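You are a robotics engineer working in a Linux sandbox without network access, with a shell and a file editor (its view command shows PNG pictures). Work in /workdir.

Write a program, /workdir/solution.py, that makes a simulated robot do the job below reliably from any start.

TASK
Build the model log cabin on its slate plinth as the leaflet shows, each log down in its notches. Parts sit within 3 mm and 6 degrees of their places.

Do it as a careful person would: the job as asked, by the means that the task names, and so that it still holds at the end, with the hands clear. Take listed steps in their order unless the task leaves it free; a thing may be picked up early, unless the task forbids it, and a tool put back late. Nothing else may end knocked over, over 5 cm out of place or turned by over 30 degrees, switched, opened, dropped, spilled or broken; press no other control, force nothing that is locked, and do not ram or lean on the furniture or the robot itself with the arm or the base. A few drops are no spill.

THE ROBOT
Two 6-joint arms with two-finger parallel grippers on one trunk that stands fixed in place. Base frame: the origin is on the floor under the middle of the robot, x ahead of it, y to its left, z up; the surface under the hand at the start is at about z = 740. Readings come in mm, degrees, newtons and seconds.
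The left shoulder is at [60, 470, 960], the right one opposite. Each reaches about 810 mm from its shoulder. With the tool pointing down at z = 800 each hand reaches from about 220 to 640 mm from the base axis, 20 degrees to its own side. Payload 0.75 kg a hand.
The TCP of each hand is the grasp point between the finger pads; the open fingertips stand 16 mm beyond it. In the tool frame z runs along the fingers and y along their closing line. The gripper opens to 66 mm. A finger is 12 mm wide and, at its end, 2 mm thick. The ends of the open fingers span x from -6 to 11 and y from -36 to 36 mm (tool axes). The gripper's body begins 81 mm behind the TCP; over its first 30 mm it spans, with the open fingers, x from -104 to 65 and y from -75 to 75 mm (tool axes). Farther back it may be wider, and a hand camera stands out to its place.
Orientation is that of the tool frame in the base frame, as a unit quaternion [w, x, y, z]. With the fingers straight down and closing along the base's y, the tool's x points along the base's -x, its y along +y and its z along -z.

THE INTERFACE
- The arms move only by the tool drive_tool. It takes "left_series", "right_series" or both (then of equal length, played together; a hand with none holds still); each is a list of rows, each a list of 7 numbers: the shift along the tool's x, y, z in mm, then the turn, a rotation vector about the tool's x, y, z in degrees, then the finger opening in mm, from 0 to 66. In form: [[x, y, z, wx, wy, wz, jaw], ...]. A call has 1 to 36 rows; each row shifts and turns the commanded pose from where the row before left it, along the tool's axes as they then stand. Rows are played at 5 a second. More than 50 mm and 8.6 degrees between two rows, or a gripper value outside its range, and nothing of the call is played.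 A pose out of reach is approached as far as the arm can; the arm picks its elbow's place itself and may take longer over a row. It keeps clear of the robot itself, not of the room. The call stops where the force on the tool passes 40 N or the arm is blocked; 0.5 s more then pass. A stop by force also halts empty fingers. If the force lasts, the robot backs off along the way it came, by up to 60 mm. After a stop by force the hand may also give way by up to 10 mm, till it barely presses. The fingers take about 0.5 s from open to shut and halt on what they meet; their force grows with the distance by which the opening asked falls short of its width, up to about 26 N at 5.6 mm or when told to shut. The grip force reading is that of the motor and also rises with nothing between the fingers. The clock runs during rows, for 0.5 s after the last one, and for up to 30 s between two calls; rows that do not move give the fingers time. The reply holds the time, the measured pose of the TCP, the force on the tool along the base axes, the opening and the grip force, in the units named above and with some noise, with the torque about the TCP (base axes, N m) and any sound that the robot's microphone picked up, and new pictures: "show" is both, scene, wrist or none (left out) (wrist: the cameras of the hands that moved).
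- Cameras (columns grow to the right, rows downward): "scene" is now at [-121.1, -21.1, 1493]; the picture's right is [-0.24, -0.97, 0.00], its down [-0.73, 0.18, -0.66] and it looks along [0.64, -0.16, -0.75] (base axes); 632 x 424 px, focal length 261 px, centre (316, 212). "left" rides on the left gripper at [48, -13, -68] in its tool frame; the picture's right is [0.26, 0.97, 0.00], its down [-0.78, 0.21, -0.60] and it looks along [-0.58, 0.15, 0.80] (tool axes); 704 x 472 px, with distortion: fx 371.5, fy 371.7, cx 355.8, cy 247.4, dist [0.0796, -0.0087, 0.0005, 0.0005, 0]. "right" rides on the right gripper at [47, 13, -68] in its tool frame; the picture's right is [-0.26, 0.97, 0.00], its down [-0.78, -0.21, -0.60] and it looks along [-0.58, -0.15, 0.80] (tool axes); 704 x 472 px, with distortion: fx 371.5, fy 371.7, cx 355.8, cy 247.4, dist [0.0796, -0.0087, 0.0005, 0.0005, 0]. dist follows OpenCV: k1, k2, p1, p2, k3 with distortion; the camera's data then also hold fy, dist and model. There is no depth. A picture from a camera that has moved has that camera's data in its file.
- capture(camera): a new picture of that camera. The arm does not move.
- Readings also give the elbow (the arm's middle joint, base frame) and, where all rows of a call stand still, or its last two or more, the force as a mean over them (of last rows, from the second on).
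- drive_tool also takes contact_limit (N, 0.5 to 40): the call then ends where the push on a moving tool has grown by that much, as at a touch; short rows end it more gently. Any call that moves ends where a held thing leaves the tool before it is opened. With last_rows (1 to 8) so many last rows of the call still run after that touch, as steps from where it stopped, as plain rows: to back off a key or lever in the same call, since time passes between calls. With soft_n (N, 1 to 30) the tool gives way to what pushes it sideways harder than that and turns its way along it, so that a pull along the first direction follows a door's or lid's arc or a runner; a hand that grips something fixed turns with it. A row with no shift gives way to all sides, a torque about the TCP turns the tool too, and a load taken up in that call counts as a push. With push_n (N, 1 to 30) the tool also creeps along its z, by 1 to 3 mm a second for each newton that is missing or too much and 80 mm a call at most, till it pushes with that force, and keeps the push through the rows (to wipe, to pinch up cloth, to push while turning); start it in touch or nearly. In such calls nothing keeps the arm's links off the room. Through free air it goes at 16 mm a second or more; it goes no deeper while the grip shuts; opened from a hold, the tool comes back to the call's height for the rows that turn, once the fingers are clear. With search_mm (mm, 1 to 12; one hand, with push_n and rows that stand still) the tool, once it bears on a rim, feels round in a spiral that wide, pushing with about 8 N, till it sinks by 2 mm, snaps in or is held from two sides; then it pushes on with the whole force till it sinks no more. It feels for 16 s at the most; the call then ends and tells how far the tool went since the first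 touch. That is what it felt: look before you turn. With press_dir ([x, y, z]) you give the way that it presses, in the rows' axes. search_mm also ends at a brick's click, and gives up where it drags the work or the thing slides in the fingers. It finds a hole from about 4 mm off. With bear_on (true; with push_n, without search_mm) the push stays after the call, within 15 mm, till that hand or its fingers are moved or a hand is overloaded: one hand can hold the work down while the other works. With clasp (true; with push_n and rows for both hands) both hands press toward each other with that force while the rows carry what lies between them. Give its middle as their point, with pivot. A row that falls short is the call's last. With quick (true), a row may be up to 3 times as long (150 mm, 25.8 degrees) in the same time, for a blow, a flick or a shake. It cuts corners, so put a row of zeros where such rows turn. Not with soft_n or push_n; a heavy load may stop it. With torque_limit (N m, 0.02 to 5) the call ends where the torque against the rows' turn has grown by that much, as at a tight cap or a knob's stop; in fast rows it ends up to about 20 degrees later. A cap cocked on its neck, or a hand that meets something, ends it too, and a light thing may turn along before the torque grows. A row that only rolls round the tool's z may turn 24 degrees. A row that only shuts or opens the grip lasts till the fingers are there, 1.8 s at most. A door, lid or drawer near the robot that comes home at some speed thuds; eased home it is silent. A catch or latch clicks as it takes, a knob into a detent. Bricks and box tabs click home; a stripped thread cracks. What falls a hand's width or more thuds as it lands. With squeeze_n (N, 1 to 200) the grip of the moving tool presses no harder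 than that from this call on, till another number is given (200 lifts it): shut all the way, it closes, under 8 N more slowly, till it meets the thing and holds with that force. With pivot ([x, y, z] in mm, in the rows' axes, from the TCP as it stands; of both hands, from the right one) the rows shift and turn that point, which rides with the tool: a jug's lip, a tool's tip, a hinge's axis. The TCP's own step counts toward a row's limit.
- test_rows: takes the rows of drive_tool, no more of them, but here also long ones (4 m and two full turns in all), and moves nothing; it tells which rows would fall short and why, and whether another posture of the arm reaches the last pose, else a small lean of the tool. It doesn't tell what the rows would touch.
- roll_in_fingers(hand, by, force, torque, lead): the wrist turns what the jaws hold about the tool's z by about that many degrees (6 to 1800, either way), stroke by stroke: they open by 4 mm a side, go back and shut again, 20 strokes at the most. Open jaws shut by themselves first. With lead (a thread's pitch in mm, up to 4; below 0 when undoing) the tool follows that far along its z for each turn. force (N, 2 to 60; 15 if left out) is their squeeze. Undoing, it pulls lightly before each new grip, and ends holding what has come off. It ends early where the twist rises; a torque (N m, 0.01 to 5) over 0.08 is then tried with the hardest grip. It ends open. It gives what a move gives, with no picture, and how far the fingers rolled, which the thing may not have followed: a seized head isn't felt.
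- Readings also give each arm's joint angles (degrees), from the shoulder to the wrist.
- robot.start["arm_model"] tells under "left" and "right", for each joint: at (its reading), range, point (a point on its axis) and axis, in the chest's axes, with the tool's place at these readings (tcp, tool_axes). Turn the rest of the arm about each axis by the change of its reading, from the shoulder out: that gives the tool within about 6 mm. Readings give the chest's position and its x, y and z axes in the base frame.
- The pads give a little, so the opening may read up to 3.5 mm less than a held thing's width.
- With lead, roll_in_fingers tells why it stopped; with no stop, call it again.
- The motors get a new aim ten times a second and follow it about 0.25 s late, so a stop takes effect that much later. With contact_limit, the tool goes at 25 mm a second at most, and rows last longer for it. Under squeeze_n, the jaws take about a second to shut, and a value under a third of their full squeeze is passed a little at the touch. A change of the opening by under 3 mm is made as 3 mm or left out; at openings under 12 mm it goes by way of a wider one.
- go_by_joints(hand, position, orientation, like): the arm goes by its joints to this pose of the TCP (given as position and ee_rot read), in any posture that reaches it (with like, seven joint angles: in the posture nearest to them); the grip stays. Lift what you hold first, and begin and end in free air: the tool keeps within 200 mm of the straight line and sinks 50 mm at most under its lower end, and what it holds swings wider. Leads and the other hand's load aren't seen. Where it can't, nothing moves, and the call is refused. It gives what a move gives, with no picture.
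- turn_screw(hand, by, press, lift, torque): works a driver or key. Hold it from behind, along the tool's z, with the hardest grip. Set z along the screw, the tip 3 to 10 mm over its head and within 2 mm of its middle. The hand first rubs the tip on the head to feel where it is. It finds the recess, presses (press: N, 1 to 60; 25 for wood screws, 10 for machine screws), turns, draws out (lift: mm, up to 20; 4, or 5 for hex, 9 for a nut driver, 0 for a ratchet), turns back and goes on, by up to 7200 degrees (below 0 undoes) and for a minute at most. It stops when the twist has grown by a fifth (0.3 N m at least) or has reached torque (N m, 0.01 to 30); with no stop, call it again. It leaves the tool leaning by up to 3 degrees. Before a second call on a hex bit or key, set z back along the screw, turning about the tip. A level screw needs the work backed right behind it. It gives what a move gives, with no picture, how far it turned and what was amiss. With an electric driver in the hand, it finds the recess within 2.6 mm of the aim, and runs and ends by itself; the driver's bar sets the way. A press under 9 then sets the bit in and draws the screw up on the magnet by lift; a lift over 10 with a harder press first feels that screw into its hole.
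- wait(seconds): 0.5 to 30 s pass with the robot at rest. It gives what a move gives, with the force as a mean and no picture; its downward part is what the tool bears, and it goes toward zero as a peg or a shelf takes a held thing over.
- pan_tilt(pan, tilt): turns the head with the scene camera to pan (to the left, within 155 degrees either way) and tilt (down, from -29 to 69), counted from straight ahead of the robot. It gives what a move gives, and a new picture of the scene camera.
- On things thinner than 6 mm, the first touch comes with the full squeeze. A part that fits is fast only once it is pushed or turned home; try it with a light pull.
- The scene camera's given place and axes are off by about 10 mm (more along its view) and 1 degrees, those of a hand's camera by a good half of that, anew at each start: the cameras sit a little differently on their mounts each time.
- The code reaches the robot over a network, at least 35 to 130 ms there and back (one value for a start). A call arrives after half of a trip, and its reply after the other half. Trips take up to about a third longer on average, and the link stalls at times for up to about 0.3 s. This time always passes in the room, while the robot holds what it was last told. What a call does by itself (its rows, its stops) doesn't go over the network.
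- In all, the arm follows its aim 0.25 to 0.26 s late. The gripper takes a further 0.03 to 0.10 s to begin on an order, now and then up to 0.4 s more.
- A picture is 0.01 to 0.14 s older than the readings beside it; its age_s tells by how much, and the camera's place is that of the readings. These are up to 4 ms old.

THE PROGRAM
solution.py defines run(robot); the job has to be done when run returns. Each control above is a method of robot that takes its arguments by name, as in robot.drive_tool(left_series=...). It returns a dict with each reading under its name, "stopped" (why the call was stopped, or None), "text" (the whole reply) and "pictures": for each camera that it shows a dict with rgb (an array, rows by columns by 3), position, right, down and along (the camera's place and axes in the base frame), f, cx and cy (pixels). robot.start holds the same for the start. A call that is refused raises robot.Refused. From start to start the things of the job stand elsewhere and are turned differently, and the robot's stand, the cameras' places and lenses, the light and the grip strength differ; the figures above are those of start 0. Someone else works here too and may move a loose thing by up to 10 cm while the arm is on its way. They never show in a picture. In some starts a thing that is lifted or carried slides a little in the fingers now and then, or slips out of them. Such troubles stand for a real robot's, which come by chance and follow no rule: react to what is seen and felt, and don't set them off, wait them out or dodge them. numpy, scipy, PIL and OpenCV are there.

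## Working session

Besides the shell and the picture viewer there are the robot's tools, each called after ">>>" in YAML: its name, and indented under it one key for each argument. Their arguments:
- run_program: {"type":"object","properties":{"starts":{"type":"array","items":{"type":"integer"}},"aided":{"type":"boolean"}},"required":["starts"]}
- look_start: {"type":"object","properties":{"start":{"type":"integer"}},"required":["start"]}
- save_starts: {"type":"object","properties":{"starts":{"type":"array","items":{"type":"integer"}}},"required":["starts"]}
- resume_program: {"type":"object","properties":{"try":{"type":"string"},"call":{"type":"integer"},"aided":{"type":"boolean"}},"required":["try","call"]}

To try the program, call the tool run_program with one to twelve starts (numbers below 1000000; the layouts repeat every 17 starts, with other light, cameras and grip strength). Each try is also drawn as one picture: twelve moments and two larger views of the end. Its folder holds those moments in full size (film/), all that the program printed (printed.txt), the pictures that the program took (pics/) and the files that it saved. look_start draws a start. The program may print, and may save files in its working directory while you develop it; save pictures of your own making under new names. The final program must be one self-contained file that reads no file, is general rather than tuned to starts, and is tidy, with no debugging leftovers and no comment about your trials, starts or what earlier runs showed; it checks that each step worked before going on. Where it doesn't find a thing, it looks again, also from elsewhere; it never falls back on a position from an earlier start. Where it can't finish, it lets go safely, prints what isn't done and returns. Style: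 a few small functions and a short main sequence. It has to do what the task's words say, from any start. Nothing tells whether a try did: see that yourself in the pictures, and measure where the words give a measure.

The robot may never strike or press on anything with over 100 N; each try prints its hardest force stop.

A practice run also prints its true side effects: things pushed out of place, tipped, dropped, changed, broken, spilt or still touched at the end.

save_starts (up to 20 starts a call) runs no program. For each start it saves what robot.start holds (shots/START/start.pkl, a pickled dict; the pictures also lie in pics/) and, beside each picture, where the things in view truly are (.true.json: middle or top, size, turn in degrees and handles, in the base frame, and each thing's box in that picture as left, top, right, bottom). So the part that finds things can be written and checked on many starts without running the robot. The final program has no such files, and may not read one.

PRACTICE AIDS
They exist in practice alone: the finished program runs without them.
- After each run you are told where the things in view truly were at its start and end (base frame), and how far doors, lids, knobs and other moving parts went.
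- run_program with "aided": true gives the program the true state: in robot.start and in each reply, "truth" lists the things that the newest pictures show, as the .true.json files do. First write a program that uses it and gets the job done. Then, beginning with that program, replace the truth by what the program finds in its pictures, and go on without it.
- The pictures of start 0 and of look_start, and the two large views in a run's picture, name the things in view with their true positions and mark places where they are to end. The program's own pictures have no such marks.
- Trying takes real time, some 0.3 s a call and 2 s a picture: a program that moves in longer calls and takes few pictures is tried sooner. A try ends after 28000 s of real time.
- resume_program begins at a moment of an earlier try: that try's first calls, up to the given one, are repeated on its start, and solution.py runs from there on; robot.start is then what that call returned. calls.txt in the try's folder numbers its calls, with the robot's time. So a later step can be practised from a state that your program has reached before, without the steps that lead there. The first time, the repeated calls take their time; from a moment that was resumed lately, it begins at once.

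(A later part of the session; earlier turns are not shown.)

```bash
cd /workdir && cat src/e_bench.py src/f_finding.py
```

```text
# ---------------------------------------------------------------- the bench: what is known, and moving about in it

ROOM = [Thing(Shape([(WOOD, box(2000, 2000, (0, TABLE)))]), np.eye(4)),
        Thing(Shape([(MASK, box((-400, 152), 800, (0, 835))),
                     *((MASK, lathe(r, (835, z)) + (60, y, 0)) for y in (470, -470) for r, z in ((104, 846), (66, 915)))]), np.eye(4))]
KEEP_OFF = Thing(Shape([(MASK, box((-400, 178), 800, (0, 828))),  # where the robot lets no hand go, by its readings
                        *((MASK, lathe(113, (0, 865)) + (60, y, 0)) for y in (470, -470))]), np.eye(4))
UNSEEN = Thing(Shape([(MASK, box(2000, 2000, (0, 880))), (MASK, box((560, 2000), 2000, (0, 1030)))]), np.eye(4))
SITE = Shape([(MASK, box(120, (-107, 83), (0, 185)))])  # the room that the finished cabin takes
GAZES = [(lean, rot(rot(way * Z) @ (lean * X)) @ rot(spin * Z) @ rot(180 * Y)) for spin in range(0, 360, 30)
         for lean, way in [(0, 0), *itertools.product((20, 40, 60, 80), range(0, 360, 30))]]


class Bench:
    """The two arms and the things known to be on the table; built maps the steps done to their parts, and troubles tells
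    for each trouble how many steps were done by then."""

    def __init__(self, robot):
        self.robot, self.arms = robot, [Arm(robot, 'right'), Arm(robot, 'left')]
        self.things, self.built, self.room, self.troubles = [], {}, [*ROOM, UNSEEN], []

    def other(self, arm):
        return self.arms[arm is self.arms[0]]

    def all(self, kind):
        return [thing for thing in self.things if thing.kind is kind]

    @property
    def plinth(self):
        return self.all(PLINTH)[0]

    @property
    def cabin(self):
        return [self.plinth, *self.built.values()]

    @property
    def loose(self):
        return [thing for thing in self.things if thing.kind.grips and thing not in self.built.values()]

    @property
    def setbacks(self):
        return self.troubles.count(len(self.built))

    def seat(self, step):
        return self.plinth.T @ STEPS[step].seat

    def on_site(self, thing):
        return Thing(SITE, self.plinth.T).distance([thing.middle])[0] < 0

    def gaps(self, arm, q, jaw, loaded=False, things=None):
        """For each posture, how far the arm stays from each thing."""
        hand, balls = hand_balls(jaw), arm.balls(q, jaw, loaded)
        gaps = [thing.clearance(*balls) for thing in (things or self.things) + self.room if thing is not arm.load]
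        return np.stack([*gaps, KEEP_OFF.clearance(apply(arm.fk(q), hand[:, :3]), hand[:, 3])], -1)

    def leeway(self, arm, q):
        """For each posture, how far the arm and its load stay from each thing and from the other arm."""
        other = self.other(arm)
        aside = between(*arm.balls(q, arm.gap, True), *other.balls(other.q, other.gap, True))
        return np.concatenate([self.gaps(arm, q, max(arm.gap, arm.jaw), True), aside[..., None]], -1)

    def route(self, arm, goal):
        """Postures that lead to the goal with room to spare: as low as may be, or else by some detour."""
        up, ends, tried = np.array([0, -1, 0, 0, 1, 0]), np.array([arm.q, goal]), []
        detours = [np.linspace(*ends, 3) + RANDOM.uniform(0, 20, (3, 1)) * up + RANDOM.normal(0, [[5], [15], [5]], (3, 6))
                   for _ in range(60)]
        need = np.minimum(14, self.leeway(arm, ends).min(0) - 1)
        for way in [ends + rise * up for rise in (0, 5, 10, 16, 24, 34)] + detours:
            way = [*np.clip(way, LOWEST - 4, HIGHEST + 4), goal]
            tried.append((self.leeway(arm, arm.ramp([arm.q, *way], 18)).min(0), way))
            if (tried[-1][0] > need).all():
                break
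        leeway, way = max(tried, key=lambda t: min(t[0] - need))
        if len(tried) > 6 or leeway.min() < 8: P('  route', arm.name, len(tried), 'leeway %.1f need %.1f short %.1f' % (leeway.min(), need.min(), max(need - leeway))) ##
        if (leeway < np.minimum(need - 2, 2)).any():
            raise Failed(f'there is no clear way for the {arm.name} arm')
        return way

    def travel(self, arm, goal):
        """Moves an arm to a posture; the other one goes home first if it is in the way."""
        other = self.other(arm)
        near = between(*arm.balls(np.linspace(arm.q, goal, 8), 66), *other.balls(other.q, 66)).min() < 90
        if near and not other.load and not other.at_home:
            other.move(self.route(other, other.home))
        arm.move(self.route(arm, goal))

    def go_home(self):
        for arm in self.arms:
            if not arm.at_home:
                self.travel(arm, arm.home)
            arm.resync()

    def snap(self, arm):
        picture = self.robot.capture(camera=arm.name)['pictures'][arm.name]
        if len(arm.colours) < 6:
            arm.colours.append(cv2.blur(picture['rgb'].astype(np.float32), (5, 5))[::5, ::5])
            arm.balance = white_balance(np.vstack(arm.colours))
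        note(self) ##
        return View(picture, arm, self.other(arm))

    def screened(self, point, eyes):
        """Whether the parts built around the point hide it from each eye."""
        screens = [t for t in self.built.values() if t.distance([point], -np.inf)[0] > 0]
        return sum(t.kind.cast(pose(-point) @ t.T, eyes - point)[0] < 1 for t in screens) > np.zeros(len(eyes))

    def viewpoint(self, arm, target, distance, side):
        """The cost and posture of the best look at the target points from that far, as nearly as may be from that side."""
        leans, turns = map(np.array, zip(*GAZES))
        sight_line, other, points = arm.eye[:3, :3] @ unit(np.array([0, -.27, 1])), self.other(arm), np.atleast_2d(target)
        tools = pose(points.mean(0) - turns @ (arm.eye[:3, 3] + distance * sight_line), turns)
        q, (x, y, z) = arm.solve(tools), apply(inv(tools @ arm.eye), points).T
        hidden = (np.abs(y) > .6 * z) | (np.abs(x) > np.where(y < -.1 * z, .9 * z, .33 * z + .4 * y))
        cost = (strain(q) / 2 + (leans / 35) ** 2 + np.abs(q - arm.q).max(1) / 300 + distance / 40 + 4 * bool(arm.load)
                + 25 * (1 + turns @ sight_line @ unit(side)) + 20 * hidden.mean(0))
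        k = np.argsort(cost)[:120]
        cost[k] += 20 * np.mean([self.screened(point, (tools[k] @ arm.eye)[:, :3, 3]) for point in points[::3]], 0)
        cost[k] += 100 * (self.gaps(arm, q[k], 66, True).min(1) < 16)
        cost[k] += 100 * bool(other.load) * (between(*arm.balls(q[k], 66), *other.balls(other.q, 66, True)) < 50)
        return cost[k].min(), q[k[cost[k].argmin()]]

    def look(self, target, distances, sides, arms=None):
        """A list with one view of the target, from the best of these distances and sides; empty if no arm gets there."""
        options = itertools.product(arms or self.arms, np.atleast_1d(distances), np.atleast_2d(sides))
        (cost, q), arm = min(((self.viewpoint(arm, target, *rest), arm) for arm, *rest in options), key=lambda o: o[0][0])
        if cost > 100:
            return []
        arm.jaw = arm.jaw if arm.load else 66.
        self.travel(arm, q)
        return [self.snap(arm)]


def between(centres, radii, other_centres, other_radii):
    """The least distance between two sets of balls; the first may be a stack of sets."""
    d = cdist(centres.reshape(-1, 3), other_centres) - other_radii
    return (d.min(1).reshape(centres.shape[:-1]) - radii).min(-1)


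def side(bearing, slant=22):
    return rot(bearing * Z) @ rot(slant * Y) @ Z


# ---------------------------------------------------------------- finding things

LEVEL, FREE = np.array([1, 1, 1e-4, 1e-4, 1e-4, 1]), np.ones(6)
SEEN, GLIMPSED = .55, .3  # the share of its outline that a thing must show to be found, and to be found again


def fit_mount(view):
    """Finds how the camera sits on the hand from the fingers in its picture."""
    arm, gap = view.arm, norm(view.fingers[0].T[:3, 3] - view.fingers[1].T[:3, 3])
    both, fits, view.fingers = Shape(finger(1, gap) + finger(-1, gap)), [], []
    while len(fits) < 40 and (len(fits) < 6 or max(share for share, _ in fits) < .55):
        hand = Thing(both, pose(RANDOM.normal(0, 4 * bool(fits), 3)) @ view.tool)
        fits.append((fit([view], [hand], {hand: doubt([8, 8, 8, .15, .15, .15])}, [(12, 8, 5), (4, 2, 1)])[hand], hand.T))
    arm.mount = inv(max(fits, key=lambda f: f[0])[1]) @ view.T


def guess(eye, ray, witnesses, kind, rest, propped):
    """The pose on this ray from the eye in which the kind best suits the witnesses' colours, resting that way on a floor
    or else propped up on something."""
    def score(poses):
        astray = norm(np.cross(apply(poses, points[:60]) - eye, unit(ray)), axis=2).min(1) > max(11, kind.size / 12)
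        return sum(canvas.votes(kind, poses) for canvas in witnesses) - 1e3 * astray
    n, points = 6000 if propped else 1200, kind.skin[0][kind.skin[2] == kind.paint]
    R = rot(RANDOM.uniform(0, 360, (n, 1)) * Z) @ rot(RANDOM.laplace(0, 12 * propped, (n, 3))) @ rest
    floor = RANDOM.choice(FLOORS, n) + RANDOM.uniform(0, 125 * propped, n) - (R[:, 2] @ kind.corners.T).min(1)
    spot = np.einsum('nij,nj->ni', R, RANDOM.choice(points, n))
    spreads = [(FREE if propped else LEVEL) * [kind.size / 20, kind.size / 30, 4, 5, 5, 6] * s for s in (2, 1.5, 1, .6, .4, .25)]
    return climb(score, pose(meet(eye, ray, (floor if kind.grips else TABLE) + spot[:, 2]) - spot, R),
                 spreads + [FREE * s for s in (2, 2, 1) if kind.grips])


def settle(thing, within=2.5):
    """Makes a thing that is about level on one of the floors lie exactly so; tells whether it is."""
    kind = thing.kind
    ups = (kind.rests[:, None] @ kind.alike[:, :3, :3])[:, :, 2].reshape(-1, 3) @ thing.T[:3, :3].T
    T = nudge(thing.T, np.r_[0, 0, 0, np.degrees(np.cross(ups[ups[:, 2].argmax()], Z))])
    above = apply(T, kind.corners)[:, 2].min() - FLOORS if kind.grips else T[2, 3:] - TABLE
    T[2, 3] -= above[np.abs(above).argmin()]
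    level = apart(kind, T, thing.T) < within
    thing.T = T if level else thing.T
    return level


def apart(kind, A, B):
    """How far a corner of the kind moves at most between two poses."""
    return norm(apply(A, kind.corners) - apply(B, kind.corners), axis=-1).max(-1)


def refit(thing, views, things, width=5, ways=FREE):
    """Fits one thing to the views; returns the share of its outline that was found."""
    scene = [thing, *(t for t in things if t is not thing)]
    fit(views, scene, {thing: doubt(width * ways)}, [(width, 4), (3, 2)], [thing])
    return fit(views, scene, {thing: doubt(3 * (LEVEL if settle(thing) else ways))}, [(3, 1.2)], [thing])[thing]


def mottle(logs, views, things):
    """For each of these guesses at one log, how unevenly lit its faces would be round the notches."""
    sums, count = np.zeros(len(logs)), 1
    for view, end in itertools.product(views, (1, -1)):
        scene = view.scene(things + logs)
        p = apply(scene[logs[0]][1], RANDOM.uniform(-1, 1, (1200, 3)) * [16, 9, 9] + end * (logs[0].kind.high[0] - 22) * X)
        p = p[(p[:, 2] > 20) & view.at(view.valid, view.pixels(p))]
        hits = [cast([scene.pop(log)], p / p[:, 2:]) for log in logs]
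        shown = np.max([depth for depth, _, _ in hits], 0) < cast(scene.values(), p / p[:, 2:])[0]
        light = np.log(np.abs(view.at(view.rgb, view.pixels(p[shown]))[:, 0]) + 10)
        for k, (_, _, normals) in enumerate(hits if len(light) > 200 else []):
            face = np.unique(normals[shown] @ [1, 3.1, 7.7], return_inverse=True)[1]
            sums[k] += len(light) * np.log(np.var(light - (np.bincount(face, light) / np.bincount(face))[face]) + 1e-4)
        count += len(light)
    return sums / count


def try_sides(thing, views, things, width=3, ways=FREE):
    """Like refit, but also tries a log on its other sides."""
    if thing.kind not in LOGS:
        return refit(thing, views, things, width, ways)
    others = [t for t in things if t is not thing]
    trials = [Thing(thing.kind, thing.T @ pose(R=roll)) for roll in thing.kind.rests]
    shares = np.array([refit(trial, views, others, width, ways) for trial in trials])
    likely = [.1 * (abs(trial.T[2, 1]) < .38) + .05 * (trial is trials[0]) for trial in trials]
    best = np.argmax(shares + likely - mottle(trials, views, others) / 2)
    P('  sides', thing.kind.name, shares, mottle(trials, views, others), np.array([t.T[2, 2] for t in trials]), best) ##
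    thing.T = trials[best].T
    return shares[best]


def try_lengths(log, views, things):
    """Makes a log as long, and shifts it along itself as far, as suits the colours best."""
    canvases = [Canvas(view, [t for t in things if t is not log] + ROOM[1:]) for view in views]
    trials = [Thing(kind, log.T @ pose(x * X)) for kind in LOGS for x in np.linspace(-35, 35, 9)]
    best = max(trials, key=lambda trial: sum(canvas.gain(trial).sum() for canvas in canvases))
    if best.kind is not log.kind or norm(best.middle - log.middle) > 1: P('  length', log.kind.name, log.middle, '->', best.kind.name, best.middle) ##
    log.kind, log.T = best.kind, best.T


def nearest(views, thing, count):
    return sorted(views, key=lambda view: norm(view.T[:3, 3] - thing.middle))[:count]


def overlap(thing, things):
    points = apply(thing.T, thing.kind.skin[0])
    return -min(np.percentile(t.distance(points), 3) for t in things if t is not thing)


def missing(things, kinds):
    return sum(kind.count for kind in kinds) - sum(thing.kind in kinds for thing in things)


def stands(thing):
    """The holder that an upright door or flagpole stands in."""
    return [Thing(STANDS[thing.kind], thing.T)] if thing.kind in STANDS and thing.T[2, 2] > .9 else []


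def spot_things(views, things, kinds, propped=False):
    """The things of these kinds that the views show besides the known ones."""
    canvases, found = [Canvas(view, things + ROOM[1:]) for view in views], []
    for paint, family in itertools.groupby(kinds, lambda kind: kind.paint):
        family, duds = list(family), []
        while missing(things + found, family) > 0 and len(duds) < 14:
            patches = [(canvas, rays, meet(canvas.eye, rays.mean(0), TABLE + 25))
                       for canvas in canvases for rays in canvas.blobs(paint)]
            patches = [p for p in patches if sum(norm(p[2] - dud) < 40 for dud in duds) < 2]
            if not patches:
                break
            canvas, rays, place = max(patches, key=lambda p: len(p[1]) * RANDOM.uniform(.6, 1))
            witnesses = sorted(canvases, key=lambda c: -c.prospect(place) - 9 * (c is canvas))[:16 if paint == PAPER else 7]
            new = explain(canvas.eye, rays[int(len(rays) * RANDOM.uniform(.3, .7))], witnesses, family, things + found, propped)
            new += [stand for thing in new for stand in stands(thing)]
            for thing, canvas in itertools.product(new, canvases):
                canvas.add(thing)
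            found += new
            duds += [] if new else [place]
    return found


def explain(eye, ray, witnesses, kinds, things, propped):
    """A list with the thing that lies on this ray, or with none if colours and outline bear none out."""
    def gain(thing, paint=slice(None)):
        return sum(c.gain(thing)[paint].sum() for c in witnesses)
    guesses = [Thing(kind, guess(eye, ray, witnesses, kind, rest, propped and bool(kind.grips)))
               for kind in kinds for rest in kind.rests[:1 if kind in LOGS else None]]
    guesses += [Thing(g.kind, pose(g.middle, rot(180 * Z)) @ pose(-g.middle) @ g.T) for g in guesses if g.kind in (PLINTH, ROOF)]
    guesses += [Thing(GABLE, pose((*g.middle[:2], FLOORS[1]), rot(np.degrees(np.arctan2(g.T[1, 0], g.T[0, 0])) * Z)))
                for g in guesses if g.kind is SHORT]
    bar = .6 * max(1, *map(gain, guesses))
    shares = {g: refit(g, [c.view for c in witnesses], things + stands(g), 3 + g.kind.size / 25)
              for g in guesses if gain(g) > bar and gain(g, g.kind.paint) > 0}
    P('  explain', *['| %s %d/%d %.2f %s %s' % (g.kind.name, gain(g), gain(g, g.kind.paint), shares[g], g.T[:3, 3].round(), g.T[2, :3]) for g in shares]) ##
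    sound = [g for g in shares if shares[g] > SEEN - .1 and gain(g, g.kind.paint) > 0
             and (not g.kind.grips or overlap(g, things + ROOM) < 5)]
    return sorted(sound, key=lambda g: -gain(g) * shares[g] ** 2 * (4 + settle(g)))[:1]


def calibrate(bench, views, passes):
    """Fits all things that aren't built in to these views; before the building has begun, also the arms' errors."""
    fixed = bench.cabin + bench.arms if bench.built else []
    things = {t: doubt(5 * (LEVEL if settle(t, 2.5 if t.kind.grips else np.inf) else FREE))
              for t in bench.things if t.kind.count and t not in fixed}
    arms = {arm: doubt(ARM_DOUBT) for arm in bench.arms if arm not in fixed}
    return fit(views, bench.things, things | arms | {view: doubt(STEADY + [.4]) for view in views}, passes, things)


def views_around(bench, place, arms):
    return [view for bearing in (180, 270, 0, 90) for view in bench.look(place + 50 * side(bearing, 90), 380, side(bearing), arms)]


def take_bearings(bench):
    """Finds the plinth, and from the views of it how each arm errs."""
    for y in (-200, 200, -500, 500, -350, 0, 350):
        for first in spot_things(bench.look((430, y, TABLE), 400, side(180, 10)), [], [PLINTH]):
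            views = [view for arm in bench.arms for view in views_around(bench, first.middle, [arm])]
            seen = {view: plinth.T for view in views for plinth in spot_things([view], [], [PLINTH])}
            poses = np.array([first.T, *seen.values()])
            plinth = Thing(PLINTH, min(poses, key=lambda T: apart(PLINTH, T, poses).sum()))
            settle(plinth, np.inf)
            views = [view for view in seen if apart(PLINTH, seen[view], plinth.T) < 75]
            P('bearings', [(v.arm.name, round(apart(PLINTH, seen[v], plinth.T))) for v in seen]) ##
            if len(views) > 3 and {view.arm for view in views} == set(bench.arms):
                for view in views:
                    view.error[:6] = offset(plinth.T @ inv(seen[view]) @ view.T, view.T)
                bench.things = [plinth]
                calibrate(bench, views, [(3,), (4, 2), (2, 1)])
                return views
    raise Failed('the plinth is not to be seen')


def check_plinth(bench):
    """Looks whether the plinth is still in its place, and finds it again if not; returns the views."""
    plinth, before = bench.plinth, bench.plinth.T
    views = views_around(bench, plinth.middle, bench.arms)
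    share = refit(plinth, views, bench.things, ways=LEVEL)
    P('plinth %.2f' % share, offset(plinth.T, before)) ##
    if share < SEEN:
        plinth.T = next((found.T for found in spot_things(views, [], [PLINTH])), before)
    for part in bench.built.values():
        part.T = plinth.T @ inv(before) @ part.T
    return views


def sweep(bench, number):
    """Views of the table on both sides of the plinth; each further sweep is wider and from other sides."""
    ys = np.clip(bench.plinth.T[1, 3] + np.linspace(-1, 1, 8 + number) * (420 + 80 * number), -800, 800)
    rows = [(260, 0, ys), (390, 90 + 180 * number, ys[::-1]), (520 + 30 * number, 180, ys)]
    bench.room = [*ROOM, UNSEEN, Thing(SITE, bench.plinth.T)]
    try:
        return [view for x, bearing, row in rows for k, y in enumerate(row)
                for view in bench.look((x, y, TABLE), 300, side(bearing + 40 * (-1) ** (k + number), 20 + 5 * number))]
    finally:
        bench.room = ROOM


def take_stock(bench, views, propped, lenience):
    """Adds the things that the views show, and keeps those whose outlines bear them out; tells whether the kit adds up."""
    bench.things += spot_things(views, bench.things, KINDS, propped)
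    for part in bench.loose:
        if part.kind in LOGS and not bench.on_site(part):
            try_lengths(part, nearest(views, part, 16), bench.things)
    shares = calibrate(bench, views, [(5, 3), (2, 1.2)])
    P('survey', ' | '.join('%s %.2f' % (t.kind.name, shares[t]) for t in shares if t not in bench.cabin and t.kind.count)) ##
    usual = np.median([shares[t] for t in bench.loose] or 0)
    sure = [t for t in shares if t not in bench.cabin and missing(bench.things, [t.kind]) >= 0
            and shares[t] > max(SEEN, usual * {LONG: .88, SHORT: .88, GABLE: .8}.get(t.kind, 0)) - lenience]
    bench.things = bench.cabin + sure + [stand for thing in sure for stand in stands(thing)]
    return not missing(bench.things, KINDS)


def survey(bench, views):
    """Finds all loose things anew, looking again until the kit adds up."""
    bench.go_home()
    views, number = views + sweep(bench, 0), 0
    bench.things = bench.cabin + list(filter(bench.on_site, bench.loose))
    while not any(take_stock(bench, views, propped, .04 * number) for propped in (False, False, True)) and number < 3:
        number += 1
        views += sweep(bench, number)
    for part in bench.loose:
        try_sides(part, nearest(views, part, 6), bench.things)
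```

```bash
cd /workdir && cat src/d_pictures.py && cat src/x_rec.py src/x_drop.py dev/off.py dev/t63.py dev/t64.py dev/score.py
```

```text
# ---------------------------------------------------------------- pictures

TINTS = unit(np.exp(PAINT[:, [0, 0, 1]] * [1, 0, -1]))
STEADY = [.5, .5, .5, .15, .15, .15]  # how far a calibrated camera may be from where it is reckoned
ARM_DOUBT = [15, 15, 15, 1, 1, 1, .1, 3, 3, 3, 3, 3, .3, .3, .3, .4, .4, .3]
RANDOM = np.random.default_rng(0)


class Thing:
    """Something on the table, at pose T."""

    def __init__(self, kind, T):
        self.kind, self.T, self.error = kind, T, np.zeros(6)

    @property
    def middle(self):
        return apply(self.T, (self.kind.low + self.kind.high) / 2)

    def distance(self, points, far=60):
        """How far the points are from it; beyond far, only roughly."""
        p = apply(inv(self.T), points).astype(np.float32)
        d = reduce(np.maximum, np.moveaxis(np.maximum(self.kind.low - p, p - self.kind.high), -1, 0))
        d[d < far] = np.maximum(d[d < far], self.kind.distances(p[d < far]).min(1))
        return d

    def clearance(self, centres, radii):
        return (self.distance(centres, radii + 15) - radii).min(-1)


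def camera_pose(picture):
    axes = np.array([picture['right'], picture['down'], picture['along']]).T
    return pose(picture['position'], Rotation.from_matrix(axes).as_matrix())


def hues(rgb, ceiling, paints):
    """How far the hues of these colours are from those of the paints. A channel that is washed out, above the
    ceiling, may truly be brighter."""
    level = np.log(np.maximum(rgb, 0) + 4) - np.log(TINTS[paints])
    level += (rgb > ceiling) * np.minimum(level.max(-1, keepdims=True) - level, np.maximum(np.log(np.max(ceiling) / ceiling), .2))
    return level[..., :2] - level[..., 1:]


def white_balance(rgb):
    """Gains for red, green and blue that give the table, the trays, the logs and the slate their usual colours."""
    rgb, casts = rgb[rgb[..., 0] > 70], np.arange(-.3, .3, .005)
    hue = hues(rgb[rgb.max(1) < 245], 245, WOOD)
    counts = [np.histogram2d(*(hue - usual).T, casts)[0] for usual in ((0, 0), (-.065, -.072), (.23, -.005), (-.28, -.275))]
    score = sum(weight * np.log(cv2.GaussianBlur(n, (0, 0), 2) + len(hue) / 1e5) for weight, n in zip((2, 1, 1, 1), counts))
    tint = casts[np.array(np.unravel_index(score.argmax(), score.shape))] + .0025
    gains = np.exp([-tint[0], 0, tint[1]])
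    wood = norm(hues(rgb * gains, 245 * gains, WOOD), axis=1) < .12
    return (gains * 122 / np.median(rgb[wood, 1])).astype(np.float32)


def cast(scene, rays):
    """Depth, paint and normal of what the rays meet first among (shape, pose in the camera's frame) pairs."""
    depth, paint, normal = np.full(len(rays), 1e4), np.full(len(rays), WOOD), np.zeros((len(rays), 3))
    for shape, T in scene:
        corners = apply(T, shape.corners)
        flat = corners[:, :2] / np.maximum(corners[:, 2:], .1)
        k = np.flatnonzero(((rays[:, :2] > flat.min(0)) & (rays[:, :2] < flat.max(0))).all(1))
        if len(k) and corners[:, 2].max() > 5:
            d, m, n = shape.cast(T, rays[k])
            nearer = d < depth[k]
            depth[k[nearer]], paint[k[nearer]], normal[k[nearer]] = d[nearer], m[nearer], n[nearer]
    return depth, paint, normal


class View:
    """A hand camera's picture without its distortion and colour cast. error is how far the camera was from where it
    is reckoned, and by how many pixels outlines look swollen."""

    def __init__(self, picture, arm, other):
        self.arm, self.q, self.tool, self.load, self.error = arm, arm.q, arm.pose, arm.load, np.zeros(7)
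        self.f, self.centre = np.array([picture['f'], picture['fy']]), np.array([picture['cx'], picture['cy']]) - .5
        self.size = picture['rgb'].shape[1::-1]
        K = np.c_[np.diag([*self.f, 0])[:, :2], [*self.centre, 1]]
        maps = cv2.initUndistortRectifyMap(K, np.array(picture['dist']), None, K, self.size, cv2.CV_32F)
        self.rgb = cv2.remap(picture['rgb'] * arm.balance, *maps, cv2.INTER_CUBIC, borderMode=cv2.BORDER_REPLICATE)
        self.ceiling = (np.maximum(cv2.blur(picture['rgb'], (5, 5)).max((0, 1)), 225) - 12) * arm.balance
        inside = cv2.remap(np.ones(self.size[::-1], np.uint8), *maps, cv2.INTER_NEAREST)
        self.valid = cv2.erode(inside, np.ones((9, 9)), borderValue=0) > 0
        self.fingers, self.neighbour = ([Thing(FINGERS[s], a.pose @ pose(s * a.gap / 2 * Y)) for s in FINGERS]
                                        for a in (arm, other))
        self.neighbour.append(Thing(PALM, other.pose))

    @property
    def T(self):
        return nudge(self.arm.camera(self.q, self.arm.error), self.error)

    def rides(self, thing):
        return thing is self.load or thing in self.fingers

    def scene(self, things):
        """Shape and pose in the camera's frame for these things and for the hands."""
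        into = inv(self.T), inv(self.tool @ self.arm.eye)
        return {t: (t.kind, into[self.rides(t)] @ t.T) for t in [*things, *self.fingers, *self.neighbour]}

    def pixels(self, p):
        return p[..., :2] / np.maximum(p[..., 2:], 1e-3) * self.f + self.centre

    def rays(self, uv):
        return np.c_[(uv - self.centre) / self.f, np.ones(len(uv))]

    def at(self, image, uv):
        """Looks pixels up in an image that covers the picture at any scale."""
        k = np.clip((uv + .5) * (image.shape[1] / self.size[0]), 0, [image.shape[1] - 1, image.shape[0] - 1]).astype(int)
        return image[k[..., 1], k[..., 0]]

    @cached_property
    def likeness(self):
        """For each pixel, at half scale, the paints that it could show, as bits."""
        rgb = cv2.resize(cv2.GaussianBlur(self.rgb, (0, 0), .8), None, fx=.5, fy=.5, interpolation=cv2.INTER_AREA)
        off = norm(hues(rgb[..., None, :], self.ceiling, range(len(PAINT))), axis=-1) / PAINT[:, 2]
        cost = off ** 2 / 2 + 2 * np.log(PAINT[:, 2])
        light = rgb.max(2, keepdims=True) / PAINT[:, 3]
        like = (cost < cost[..., :BLACK].min(2, keepdims=True) + 1.5) & (off < 4) & (light > .25)
        like[..., [WHITE, PAPER]] &= light[..., [WHITE, PAPER]] > .6
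        like[..., [SLATE, GREY]] &= light[..., [SLATE, GREY]] < 1.5
        like[..., PAPER] = cv2.morphologyEx(like[..., PAPER].astype(np.uint8), cv2.MORPH_CLOSE, np.ones((25, 25)))
        like[..., BLACK] = light[..., BLACK] < 2
        return like @ (1 << np.arange(len(PAINT)))

    def outline(self, thing, scene):
        """Where the thing's edges should show: points in the camera's frame, outward normals in the picture, and the
        paints inside and outside."""
        shape, T = scene[thing]
        points, ways = apply(T, shape.edges[0]), shape.edges[1] @ T[:3, :3].T
        k = np.flatnonzero((points[:, 2] > 20) & (points[:, 2] < 520) & self.at(self.valid, self.pixels(points)))
        k = k[cast(scene.values() if len(k) else [], points[k] / points[k, 2:])[0] > points[k, 2] - .5]
        points, uv = points[k], self.pixels(points[k])
        along = self.pixels(points + ways[k]) - uv
        out = unit(along[:, ::-1] * [1, -1])
        probes = cast(scene.values() if len(k) else [], self.rays(np.vstack([uv + s * out for s in (-.3, .3, -2.5, 2.5)])))
        depth, paint, normal = (np.array(np.split(a, 4)) for a in probes)
        same = paint[0] == paint[1]
        level = (normal[[0, 0, 1]] * normal[[1, 2, 3]]).sum(2) > .8
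        faint = same & (level[0] & (np.abs(depth[0] - depth[1]) < 4) | ~level[1] | ~level[2])
        good = (~faint & (paint[:2] == paint[2:]).all(0) & (paint != MASK).all(0)
                & (norm(along, axis=1) * points[:, 2] > .3 * self.f[0]))
        flip = depth[1] < depth[0]
        out[flip] *= -1
        return points[good], out[good], *np.where(flip, paint[1::-1], paint[:2])[:, good]

    def edges(self, uv, out, inner, outer, reach):
        """The best edges between these paints along each normal: offsets in pixels and merits from 0 to 1."""
        steps = np.arange(-reach - 4, reach + 5.)
        line, across = uv[:, None] + steps[:, None] * out[:, None], out[:, None, ::-1] * [1, -1]
        rgb = sum(cv2.remap(self.rgb, (line + s * across).astype(np.float32), None, cv2.INTER_LINEAR,
                            borderMode=cv2.BORDER_REPLICATE) for s in (-1.3, 0, 1.3)) / 3
        tint = TINTS[inner] - TINTS[outer] * (TINTS[inner] * TINTS[outer]).sum(1, keepdims=True)
        by_hue = ((norm(tint, axis=1) > .08) & (inner != BLACK) & (outer != BLACK))[:, None]
        axis = np.where(by_hue, tint / np.maximum((tint ** 2).sum(1, keepdims=True), 1e-6), 3 ** -.5)
        signal = np.einsum('nsc,nc->ns', rgb, axis)
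        inside, outside = (rgb[:, :-6] + rgb[:, 1:-5]) / 2, (rgb[:, 5:-1] + rgb[:, 6:]) / 2
        light = np.maximum(norm(inside, axis=2), norm(outside, axis=2) * ~by_hue)
        drop, contrast = signal[:, 2:-4] - signal[:, 4:-2], np.log(PAINT[inner, 3:] / PAINT[outer, 3:])
        drop = np.where(by_hue, drop, np.where(np.abs(contrast) > .8, drop * np.sign(contrast), np.abs(drop)))
        strength = (np.maximum(drop, 0) / (light + 30) / np.where(by_hue, .25, .08)) ** 2
        like = [np.exp(-(hues(side, self.ceiling, m[:, None]) ** 2).sum(2) / (8 * PAINT[m, 2:3] ** 2))
                for side, m in ((inside, inner), (outside, outer))]
        left, middle, right = drop[:, :-2], drop[:, 1:-1], drop[:, 2:]
        peak = (middle > left) & (middle >= right)
        merit = (strength / (1 + strength) * like[0] * (.2 + .8 * like[1]))[:, 1:-1] * peak
        offsets = steps[4:-4] + peak * .5 * (left - right) / np.minimum(left - 2 * middle + right, -1e-6)
        best = np.argsort(-merit, axis=1)[:, :4]
        return np.take_along_axis(offsets, best, 1), np.take_along_axis(merit, best, 1)


class Sighting:
    """The edges found near a thing's outline in one view, and how the outline moves with each unknown."""

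    def __init__(self, view, thing, scene, reach):
        points, out, inner, outer = view.outline(thing, scene)
        self.view, self.thing, self.clear = view, thing, inner != outer
        if self.clear.sum() < 4:
            return
        self.offsets, self.merits = view.edges(view.pixels(points), out, inner, outer, reach)
        self.offsets -= view.error[6] * self.clear[:, None]
        camera = thing.T @ inv(scene[thing][1])
        slope = out * view.f / points[:, 2:]
        slope = np.c_[slope, -(slope * points[:, :2]).sum(1) / points[:, 2]] @ camera[:3, :3].T
        own, seen = (np.c_[slope, np.radians(np.cross(apply(camera, points) - T[:3, 3], slope))] for T in (thing.T, camera))
        self.slopes = {thing: own, view: np.c_[-seen * (not view.rides(thing)), self.clear]}

    def match(self, expected, width):
        """Blends the edges near the expected offsets; returns the offsets found and how sure each is."""
        weights = self.merits * np.exp(-(self.offsets - expected[:, None]) ** 2 / (2 * width ** 2))
        total = weights.sum(1)
        return (weights * self.offsets).sum(1) / (total + 1e-9), total / (total + .15)


def doubt(spread, axes=np.eye(3)):
    """The weight matrix for errors of this spread; the first six are shifts along and turns about these axes."""
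    into = np.eye(len(spread))
    into[:6, :6] = np.kron(np.eye(2), axes)
    return into @ np.diag(np.power(spread, -2.)) @ into.T


def fit(views, things, unknowns, passes, only=None):
    """Corrects the unknowns (things, views or arms, each with its doubt) so that the things' outlines fall on edges in
    the views. Each pass is a series of ever narrower search widths. Returns the share of each outline found."""
    ends = np.cumsum([len(u.error) for u in unknowns])
    columns = {u: np.arange(end - len(u.error), end) for u, end in zip(unknowns, ends)}
    for thing in things:
        thing.error = np.zeros(6)
    for widths in passes:
        sightings = sight(views, things, only or things, int(2.5 * widths[0] + 2))
        for s in sightings:
            used = [u for u in s.slopes if u in unknowns]
            s.columns = np.concatenate([np.zeros(0, int), *(columns[u] for u in used)])
            s.J = np.hstack([np.zeros((len(s.clear), 0)), *(s.slopes[u] for u in used)])
        step = solve_edges(sightings, block_diag(*unknowns.values()), np.concatenate([u.error for u in unknowns]), widths)
        for u in unknowns:
            u.error = u.error + step[columns[u]]
            if isinstance(u, Thing):
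                u.T = nudge(u.T, step[columns[u]])
    found = {thing: [] for thing in things}
    for s in sightings:
        found[s.thing] += list(s.match(s.J @ step[s.columns], 1.5)[1][s.clear])
    return {thing: sum(sure) / max(len(sure), 20) for thing, sure in found.items()}


def sight(views, things, wanted, reach):
    sightings = []
    for view in views:
        scene, arm = view.scene(things), view.arm
        sway = 100 * offset(arm.camera(view.q, arm.error + .01 * np.eye(18)), arm.camera(view.q, arm.error))
        for s in (Sighting(view, thing, scene, reach) for thing in wanted):
            if s.clear.sum() >= 4:
                s.slopes[arm] = s.slopes[view][:, :6] @ sway.T
                sightings.append(s)
    return sightings


def solve_edges(sightings, prior, errors, widths):
    step = np.zeros(len(errors))
    for width in np.repeat(widths, 4):
        H, pull = prior.copy(), -prior @ errors
        for s in sightings:
            found, sure = s.match(s.J @ step[s.columns], width)
            weighted = s.J.T * sure * np.where(s.clear, 1, .3 * (width < 3)) / (2 * width) ** 2
            H[np.ix_(s.columns, s.columns)] += weighted @ s.J
            pull[s.columns] += weighted @ found
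        step = np.linalg.solve(H, pull)
    return step


def climb(score, poses, spreads):
    """Random search for the best-scoring pose: ever fewer of these poses are improved by ever smaller steps."""
    for k, spread in enumerate(spreads):
        best = poses[np.argsort(-score(poses))[:max(40 >> k, 3)]]
        tries = np.tile(best, (10 + 90 // len(best), 1, 1))
        steps = RANDOM.normal(0, .85, (len(tries), 6)) ** 3 * spread
        steps[:, :3] = steps[:, :1] * tries[:, :3, 0] + steps[:, 1:2] * np.cross(Z, tries[:, :3, 0]) + steps[:, 2:3] * Z
        tries[len(best):] = nudge(tries, steps)[len(best):]
        poses = tries[score(tries).reshape(-1, len(best)).argmax(0) * len(best) + np.arange(len(best))]
    return poses[score(poses).argmax()]


def evidence(likeness, new, known):
    """1 where only the new paint suits a pixel, 0 where the known one does too, and -1 where the new one doesn't."""
    return np.where(likeness >> new & 1, ~likeness >> known & 1, -1)


class Canvas:
    """A view's colours, set against what the known things would show there."""

    def __init__(self, view, things):
        self.view, self.T, self.eye = view, view.T, view.T[:3, 3]
        grid = np.dstack(np.meshgrid(*(np.arange(.5, n, 4) for n in view.size)))
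        self.rays, self.likeness = view.rays(grid.reshape(-1, 2)), view.at(view.likeness, grid)
        depth, paint, _ = cast(view.scene(things).values(), self.rays)
        self.depth, self.paint = depth.reshape(grid.shape[:2]) * view.at(view.valid, grid), paint.reshape(grid.shape[:2])

    def cover(self, thing):
        """The cells in which a new thing would show, with its depth and paint there."""
        depth, paint, _ = cast([(thing.kind, inv(self.T) @ thing.T)], self.rays)
        nearer = depth < self.depth.ravel()
        return nearer.reshape(self.depth.shape), depth[nearer], paint[nearer]

    def add(self, thing):
        cells, depth, paint = self.cover(thing)
        self.depth[cells], self.paint[cells] = depth, paint

    def gain(self, thing):
        """For each paint, the number of cells that a new thing would account for, less those that speak against it."""
        cells, _, paint = self.cover(thing)
        return np.bincount(paint, evidence(self.likeness[cells], paint, self.paint[cells]), len(PAINT))

    def blobs(self, paint):
        """Patches of this paint over the work area that nothing known accounts for, each as rays in the base frame."""
        rays = self.rays @ self.T[:3, :3].T
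        spots = meet(self.eye, rays, TABLE + 30)
        ahead = (rays[:, 2] < -.2) & (spots[:, 0] > 170) & (spots[:, 0] < 800) & (np.abs(spots[:, 1]) < 850)
        known = (self.paint == paint) | (self.paint == PAPER) | (self.depth < 110)
        free = (cv2.dilate(known.astype(np.uint8), np.ones((3, 3))) == 0) & ahead.reshape(known.shape)
        free &= evidence(self.likeness, paint, self.paint) > 0
        count, labels = cv2.connectedComponents(free.astype(np.uint8), connectivity=4)
        return [rays[labels.ravel() == k] for k in 1 + np.argsort(-np.bincount(labels.ravel(), minlength=count)[1:])[:8]]

    def prospect(self, place):
        """How well the surroundings of a place show."""
        p = apply(inv(self.T), place + np.vstack([lathe(20, [0]), lathe(60, [0])]))
        return np.mean((self.view.at(self.depth, self.view.pixels(p)) > np.abs(p[:, 2] - 30)) * 100 / norm(p, axis=1))

    def votes(self, kind, poses):
        """A quick stand-in for gain, for many poses of a kind at once."""
        points, normals, paints = (a[:120] for a in kind.skin)
        T = (inv(self.T) @ poses).astype(np.float32)
        p = apply(T, points)
        uv = self.view.pixels(p)
        facing = np.maximum(-(unit(p) * (normals @ np.swapaxes(T[:, :3, :3], 1, 2))).sum(2), 0)
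        facing *= ((p[..., 2] > 10) & (p[..., 2] < self.view.at(self.depth, uv) + 6)) / np.maximum(p[..., 2] / 300, 1) ** 2
        return (facing * evidence(self.view.at(self.view.likeness, uv), paints, self.view.at(self.paint, uv))).sum(1)


import pickle, time, os, traceback
cv2.setNumThreads(1)
np.set_printoptions(suppress=True, linewidth=200, precision=2)
_OUT = None
TROUBLES = 9
def P(*a):
    global _OUT
    _OUT = _OUT or open('out.txt', 'w')
    print(*a, file=_OUT, flush=True)
class Rec:
    n = time = 0
    def __init__(s, robot):
        s.r = robot; s.start = robot.start; s.Refused = robot.Refused; s.f = open('rec.pkl', 'wb'); s.put('start', {}, s.start)
    def put(s, name, k, r):
        r = dict(r); r['pictures'] = {c: dict(p, rgb=cv2.imencode('.png', p['rgb'])[1]) for c, p in r.get('pictures', {}).items()}
        if name == 'capture':
            os.makedirs('st', exist_ok=True); pickle.dump(r.pop('pictures')[k['camera']] | dict(name=k['camera']), open('st/%d.pic' % Rec.n, 'wb'))
        pickle.dump((name, k, r), s.f); s.f.flush()
    def __getattr__(s, name):
        def call(**k):
            r = getattr(s.r, name)(**k); Rec.n += 1; Rec.last = r; Rec.time = r.get('time', Rec.time); s.put(name, k, r); return r
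        return call
NAMED = {k.name: k for k in KINDS + list(STANDS.values())}
FIXED = dict(r0=ROOM[0], r1=ROOM[1], unseen=UNSEEN, site=SITE)
class Pk(pickle.Pickler):
    def persistent_id(s, o):
        if isinstance(o, Kind): return o.name
        if isinstance(o, Rec): return 'robot'
        if o is ROOM: return 'room'
        if isinstance(o, list) and o and getattr(o[0], 'ndim', 0) == 3: return 'colours'
        if isinstance(o, (Thing, Shape)) and o in FIXED.values(): return next(k for k in FIXED if FIXED[k] is o)
        if isinstance(o, type) and o.__name__ in ('Bench', 'Arm', 'Thing', 'View'): return o.__name__
def checkpoint(bench):
    Pk(open('bench_%d.pkl' % Rec.n, 'wb')).dump(bench)
def note(bench):
    os.makedirs('st', exist_ok=True); Pk(open('st/%d.pkl' % Rec.n, 'wb')).dump(bench)
def restore(path, robot):
    u = type('U', (pickle.Unpickler,), dict(persistent_load=lambda s, k: (NAMED | FIXED | dict(colours=[0] * 6, robot=robot, room=ROOM, Bench=Bench, Arm=Arm, Thing=Thing, View=View))[k]))
    return u(open(path, 'rb')).load()
Arm.joints = [0] * 7
def inplinth(bench, A, B):
    return offset(inv(bench.plinth.T) @ A, inv(bench.plinth.T) @ B)
_run = run
def run(robot):
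    try: _run(robot)
    except Exception: P('CRASH', traceback.format_exc())


TROUBLES = 12
_n = int(os.getcwd().split('start')[-1]) if 'start' in os.getcwd() else 0
DROP = [[DOOR, CHIMNEY, FLAGPOLE], [ROOF, CHIMNEY, FLAGPOLE], [DOOR, ROOF, FLAGPOLE]][_n % 3]
_pick = pick
def pick(bench, parts, seat):
    arm = _pick(bench, parts, seat)
    if arm.load.kind in DROP:
        DROP.remove(arm.load.kind); P('DROPPING', arm.load.kind.name)
        arm.set_jaw(arm.gap + 22); arm.set_jaw(0)
    return arm
import sys,pickle,json,types,time;sys.path.insert(0,'/workdir')
import solution as S
from solution import *
from vw import grid
S.P=print
def records(run):
    f=open(f'/workdir/runs/{run}/rec.pkl','rb')
    while True:
        try: name,k,r=pickle.load(f)
        except EOFError: return
        for p in r.get('pictures',{}).values(): p['rgb']=cv2.imdecode(p['rgb'],1)
        yield name,k,r
def truth(n):
    return [({'cabin plinth':PLINTH,'long log':LONG,'short log':SHORT,'gable':GABLE}[x['name']],np.array(x['centre']),x['yaw']) for x in json.load(open(f'/workdir/shots/{n%17}/pics/000_scene.true.json'))['things']]
def draw(v,things,k=1):
    im=cv2.resize(np.clip(v.rgb[:,:,::-1]*1.15,0,255).astype(np.uint8),None,fx=k,fy=k,interpolation=cv2.INTER_CUBIC);sc=v.scene(things)
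    for t in sc:
        p,o,a,b=v.outline(t,sc)
        for uv,m,m2 in zip(v.pixels(p),a,b): cv2.circle(im,tuple(np.round(((uv+.5)*k-.5)*8).astype(int).tolist()),6,(0,255,0) if m!=m2 else (255,128,0),-1,cv2.LINE_AA,3)
    return im
def pics(run):
    return {i:r['pictures'][k['camera']] for i,(n,k,r) in enumerate(records(run)) if n=='capture'}
import glob,os
def rebuild(run,calls,at=None):
    """views at these calls from the checkpoints"""
    cps=sorted(int(f.split('_')[-1][:-4]) for f in glob.glob(f'/workdir/runs/{run}/bench_*.pkl'));B={};out={}
    f=open(f'/workdir/runs/{run}/rec.pkl','rb')
    for i in range(max(calls)+1):
        n,k,r=pickle.load(f)
        if 'left_ee_rot' in r: last=r
        if i in calls and n=='capture':
            c=at or max([c for c in cps if c<i] or cps[:1])
            if c not in B: B[c]=restore(f'/workdir/runs/{run}/bench_{c}.pkl',None)
            b=B[c];[a.read(last) for a in b.arms];a=b.arms[k['camera']=='left'];p=r['pictures'][a.name];p['rgb']=cv2.imdecode(p['rgb'],1)
            out[i]=b,View(p,a,b.other(a))
    return out

def view_at(run,n):
    b=restore(f'/workdir/runs/{run}/st/{n}.pkl',None);p=pickle.load(open(f'/workdir/runs/{run}/st/{n}.pic','rb'));p['rgb']=cv2.imdecode(p['rgb'],1)
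    a=b.arms[p['name']=='left'];return b,View(p,a,b.other(a))
def shots(run): return sorted(int(os.path.basename(f)[:-4]) for f in glob.glob(f'/workdir/runs/{run}/st/*.pic'))
import functools
@functools.cache
def new_balance(run,name):
    C=[]
    for n in shots(run):
        p=pickle.load(open(f'/workdir/runs/{run}/st/{n}.pic','rb'))
        if p['name']==name: C.append(cv2.blur(cv2.imdecode(p['rgb'],1).astype(np.float32),(5,5))[::5,::5])
        if len(C)==6: break
    return white_balance(np.vstack(C))
def view_at(run,n):
    b=restore(f'/workdir/runs/{run}/st/{n}.pkl',None);p=pickle.load(open(f'/workdir/runs/{run}/st/{n}.pic','rb'));p['rgb']=cv2.imdecode(p['rgb'],1)
    a=b.arms[p['name']=='left']
    if shots(run)[0]<10: a.balance=new_balance(run,a.name)
    return b,View(p,a,b.other(a))
"""plan_pick on all checkpoints: grips chosen and seat clearance"""
import sys,re;sys.path.insert(0,'/workdir/dev')
from t47 import *
L=[];S.P=lambda *a:L.append(a)
for run in sys.argv[1:]:
    out=[]
    for c in sorted(int(f.split('_')[-1][:-4]) for f in glob.glob(f'/workdir/runs/{run}/bench_*.pkl')):
        b=restore(f'/workdir/runs/{run}/bench_{c}.pkl',None);Kin(b);b.troubles=[]
        if any(a.load for a in b.arms) or c>1700: continue
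        step=min(set(range(19))-set(b.built));kind=STEPS[step].kind;seat=b.seat(step)
        part,arm,grip,tool=plan_pick(b,[t for t in b.loose if t.kind is kind],seat)
        d,o=prospects(b,part,seat);pas=d[arm][grip]>o[arm][grip];s=''
        if not pas:
            T=seat@kind.tools[:,grip];T=T[seating(b,arm,part,T,kind.widths[grip]).argmin()]
            s=' cl%.1f'%min(b.gaps(arm,arm.solve(T),kind.widths[grip]+m,things=[t for t in b.things if t is not part]).min() for m in (0,16))
        out.append('%d:%s g%d c%s%s'%(step,arm.name[0],grip,L[-1][4].split()[1],s or ' PASS'))
    print(run,' | '.join(out),flush=True)
import sys,re;sys.path.insert(0,'/workdir/dev')
from t47 import *
# smoke test of build/place with stubbed vision
S.P=lambda *a:a[0][:4]!='    ' and print(*a)
run='032_start23';b=restore(f'/workdir/runs/{run}/bench_1383.pkl',None);Kin(b);b.troubles=[12]
a=b.arms[0];a.grip=3;a.hold=inv(DOOR.tools[0,3])
class V: pass
def snap(s,arm): v=V();v.arm=arm;v.T=arm.pose@arm.eye;return v
Bench.snap=snap
n=[0]
def ta(bench,step,twin,sv,tries):
    n[0]+=1
    if n[0]==4: raise Failed('x')
    return np.array([raised(bench.seat(step),-9*(n[0]==2))]*2)@twin
S.take_aim=ta;S.inspect=lambda *a:True
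for k in range(2):
    try: build(b,12,2.9)
    except Failed as e: print('failed',e,inplinth(b,b.arms[0].load.T,b.seat(12)))
print(b.built.keys(),[b.on_site(t) for t in b.loose])
"""score.py RUNPREFIX: summary per run: troubles, my final estimates, true errors (aided)"""
import sys,re,glob,pickle,numpy as np
def truth_errors(d):
    try: f=open(d+'/rec.pkl','rb')
    except OSError: return ''
    T=[]
    try:
        while True:
            n,k,r=pickle.load(f)
            if n=='capture' and 'truth' in r: T.append(r['truth'])
    except Exception: pass
    if not T: return ''
    seats={}
    for c in range(1,7):
        for j,s in enumerate((1,-1)): seats[2*c-2+j]=('short log',58*s,0,756.65+10*c,90) if c%2 else ('long log',0,40.15*s,756.65+10*c,0)
    seats|={12:('door',0,-58.7,786,0),13:('gable',58,0,840,90),14:('gable',-58,0,840,90),15:('long log',0,0,851.6,0),16:('roof',0,0,858,0),17:('chimney',52,0,900.3,0),18:('flag',-97.1,-84.4,823,None)}
    out={}
    for t in T:
        p=[x for x in t if 'plinth' in x['name']]
        if not p: continue
        p=p[0];a=np.radians(p['yaw']);R=np.array([[np.cos(a),np.sin(a),0],[-np.sin(a),np.cos(a),0],[0,0,1]])
        for s,(name,x,y,z,yaw) in seats.items():
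            for o in t:
                if name in o['name']:
                    e=R@(np.array(o['centre'])-[*p['centre'][:2],0])-[x,y+12.3,z]
                    if np.linalg.norm(e)<9: out[s]=(np.linalg.norm(e),0 if yaw is None else abs((o['yaw']-p['yaw']-yaw+45)%90-45),o['tilt'],e)
    return 'TRUE '+' '.join('%.1f'%out[s][0] if s in out else '-' for s in range(19))+' | yaw<=%d tilt<=%d'%(max(o[1] for o in out.values()),max(min(o[2],abs(180-o[2])) for o in out.values())) if out else ''
for d in sorted(glob.glob('/workdir/runs/%s*'%sys.argv[1]),key=lambda s:(s.split('_')[0],int(s.split('start')[-1]))):
    L=open(d+'/out.txt').read().splitlines();off={};step=-1;tr=[];retry=[];sunk=0
    for l in L:
        if l.startswith('STEP'): step=int(l.split()[1]);sunk=0
        if l.startswith('INSPECT'): off[int(l.split()[1])]=float(re.search(r'off (\S+)',l)[1])
        if l.startswith('TROUBLE'): tr.append('%d:%s'%(step,l[8:].replace('the ','').strip()[:70]))
        if 'SUNK' in l:
            sunk+=1
            if sunk>1: retry.append(step)
    print(d.split('/')[-1],'L%d'%(int(d.split('start')[-1])%17),L[-1][:60],'| retries',retry,'| straightened',sum('STRAIGHT' in l for l in L),'| passes',sum(l.startswith('pass') for l in L))
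    print('   MINE',' '.join('%.1f'%off[s] if s in off else '-' for s in range(19)))
    t=truth_errors(d)
    if t: print('  ',t)
    if tr: print('  ',' ; '.join(tr))
```

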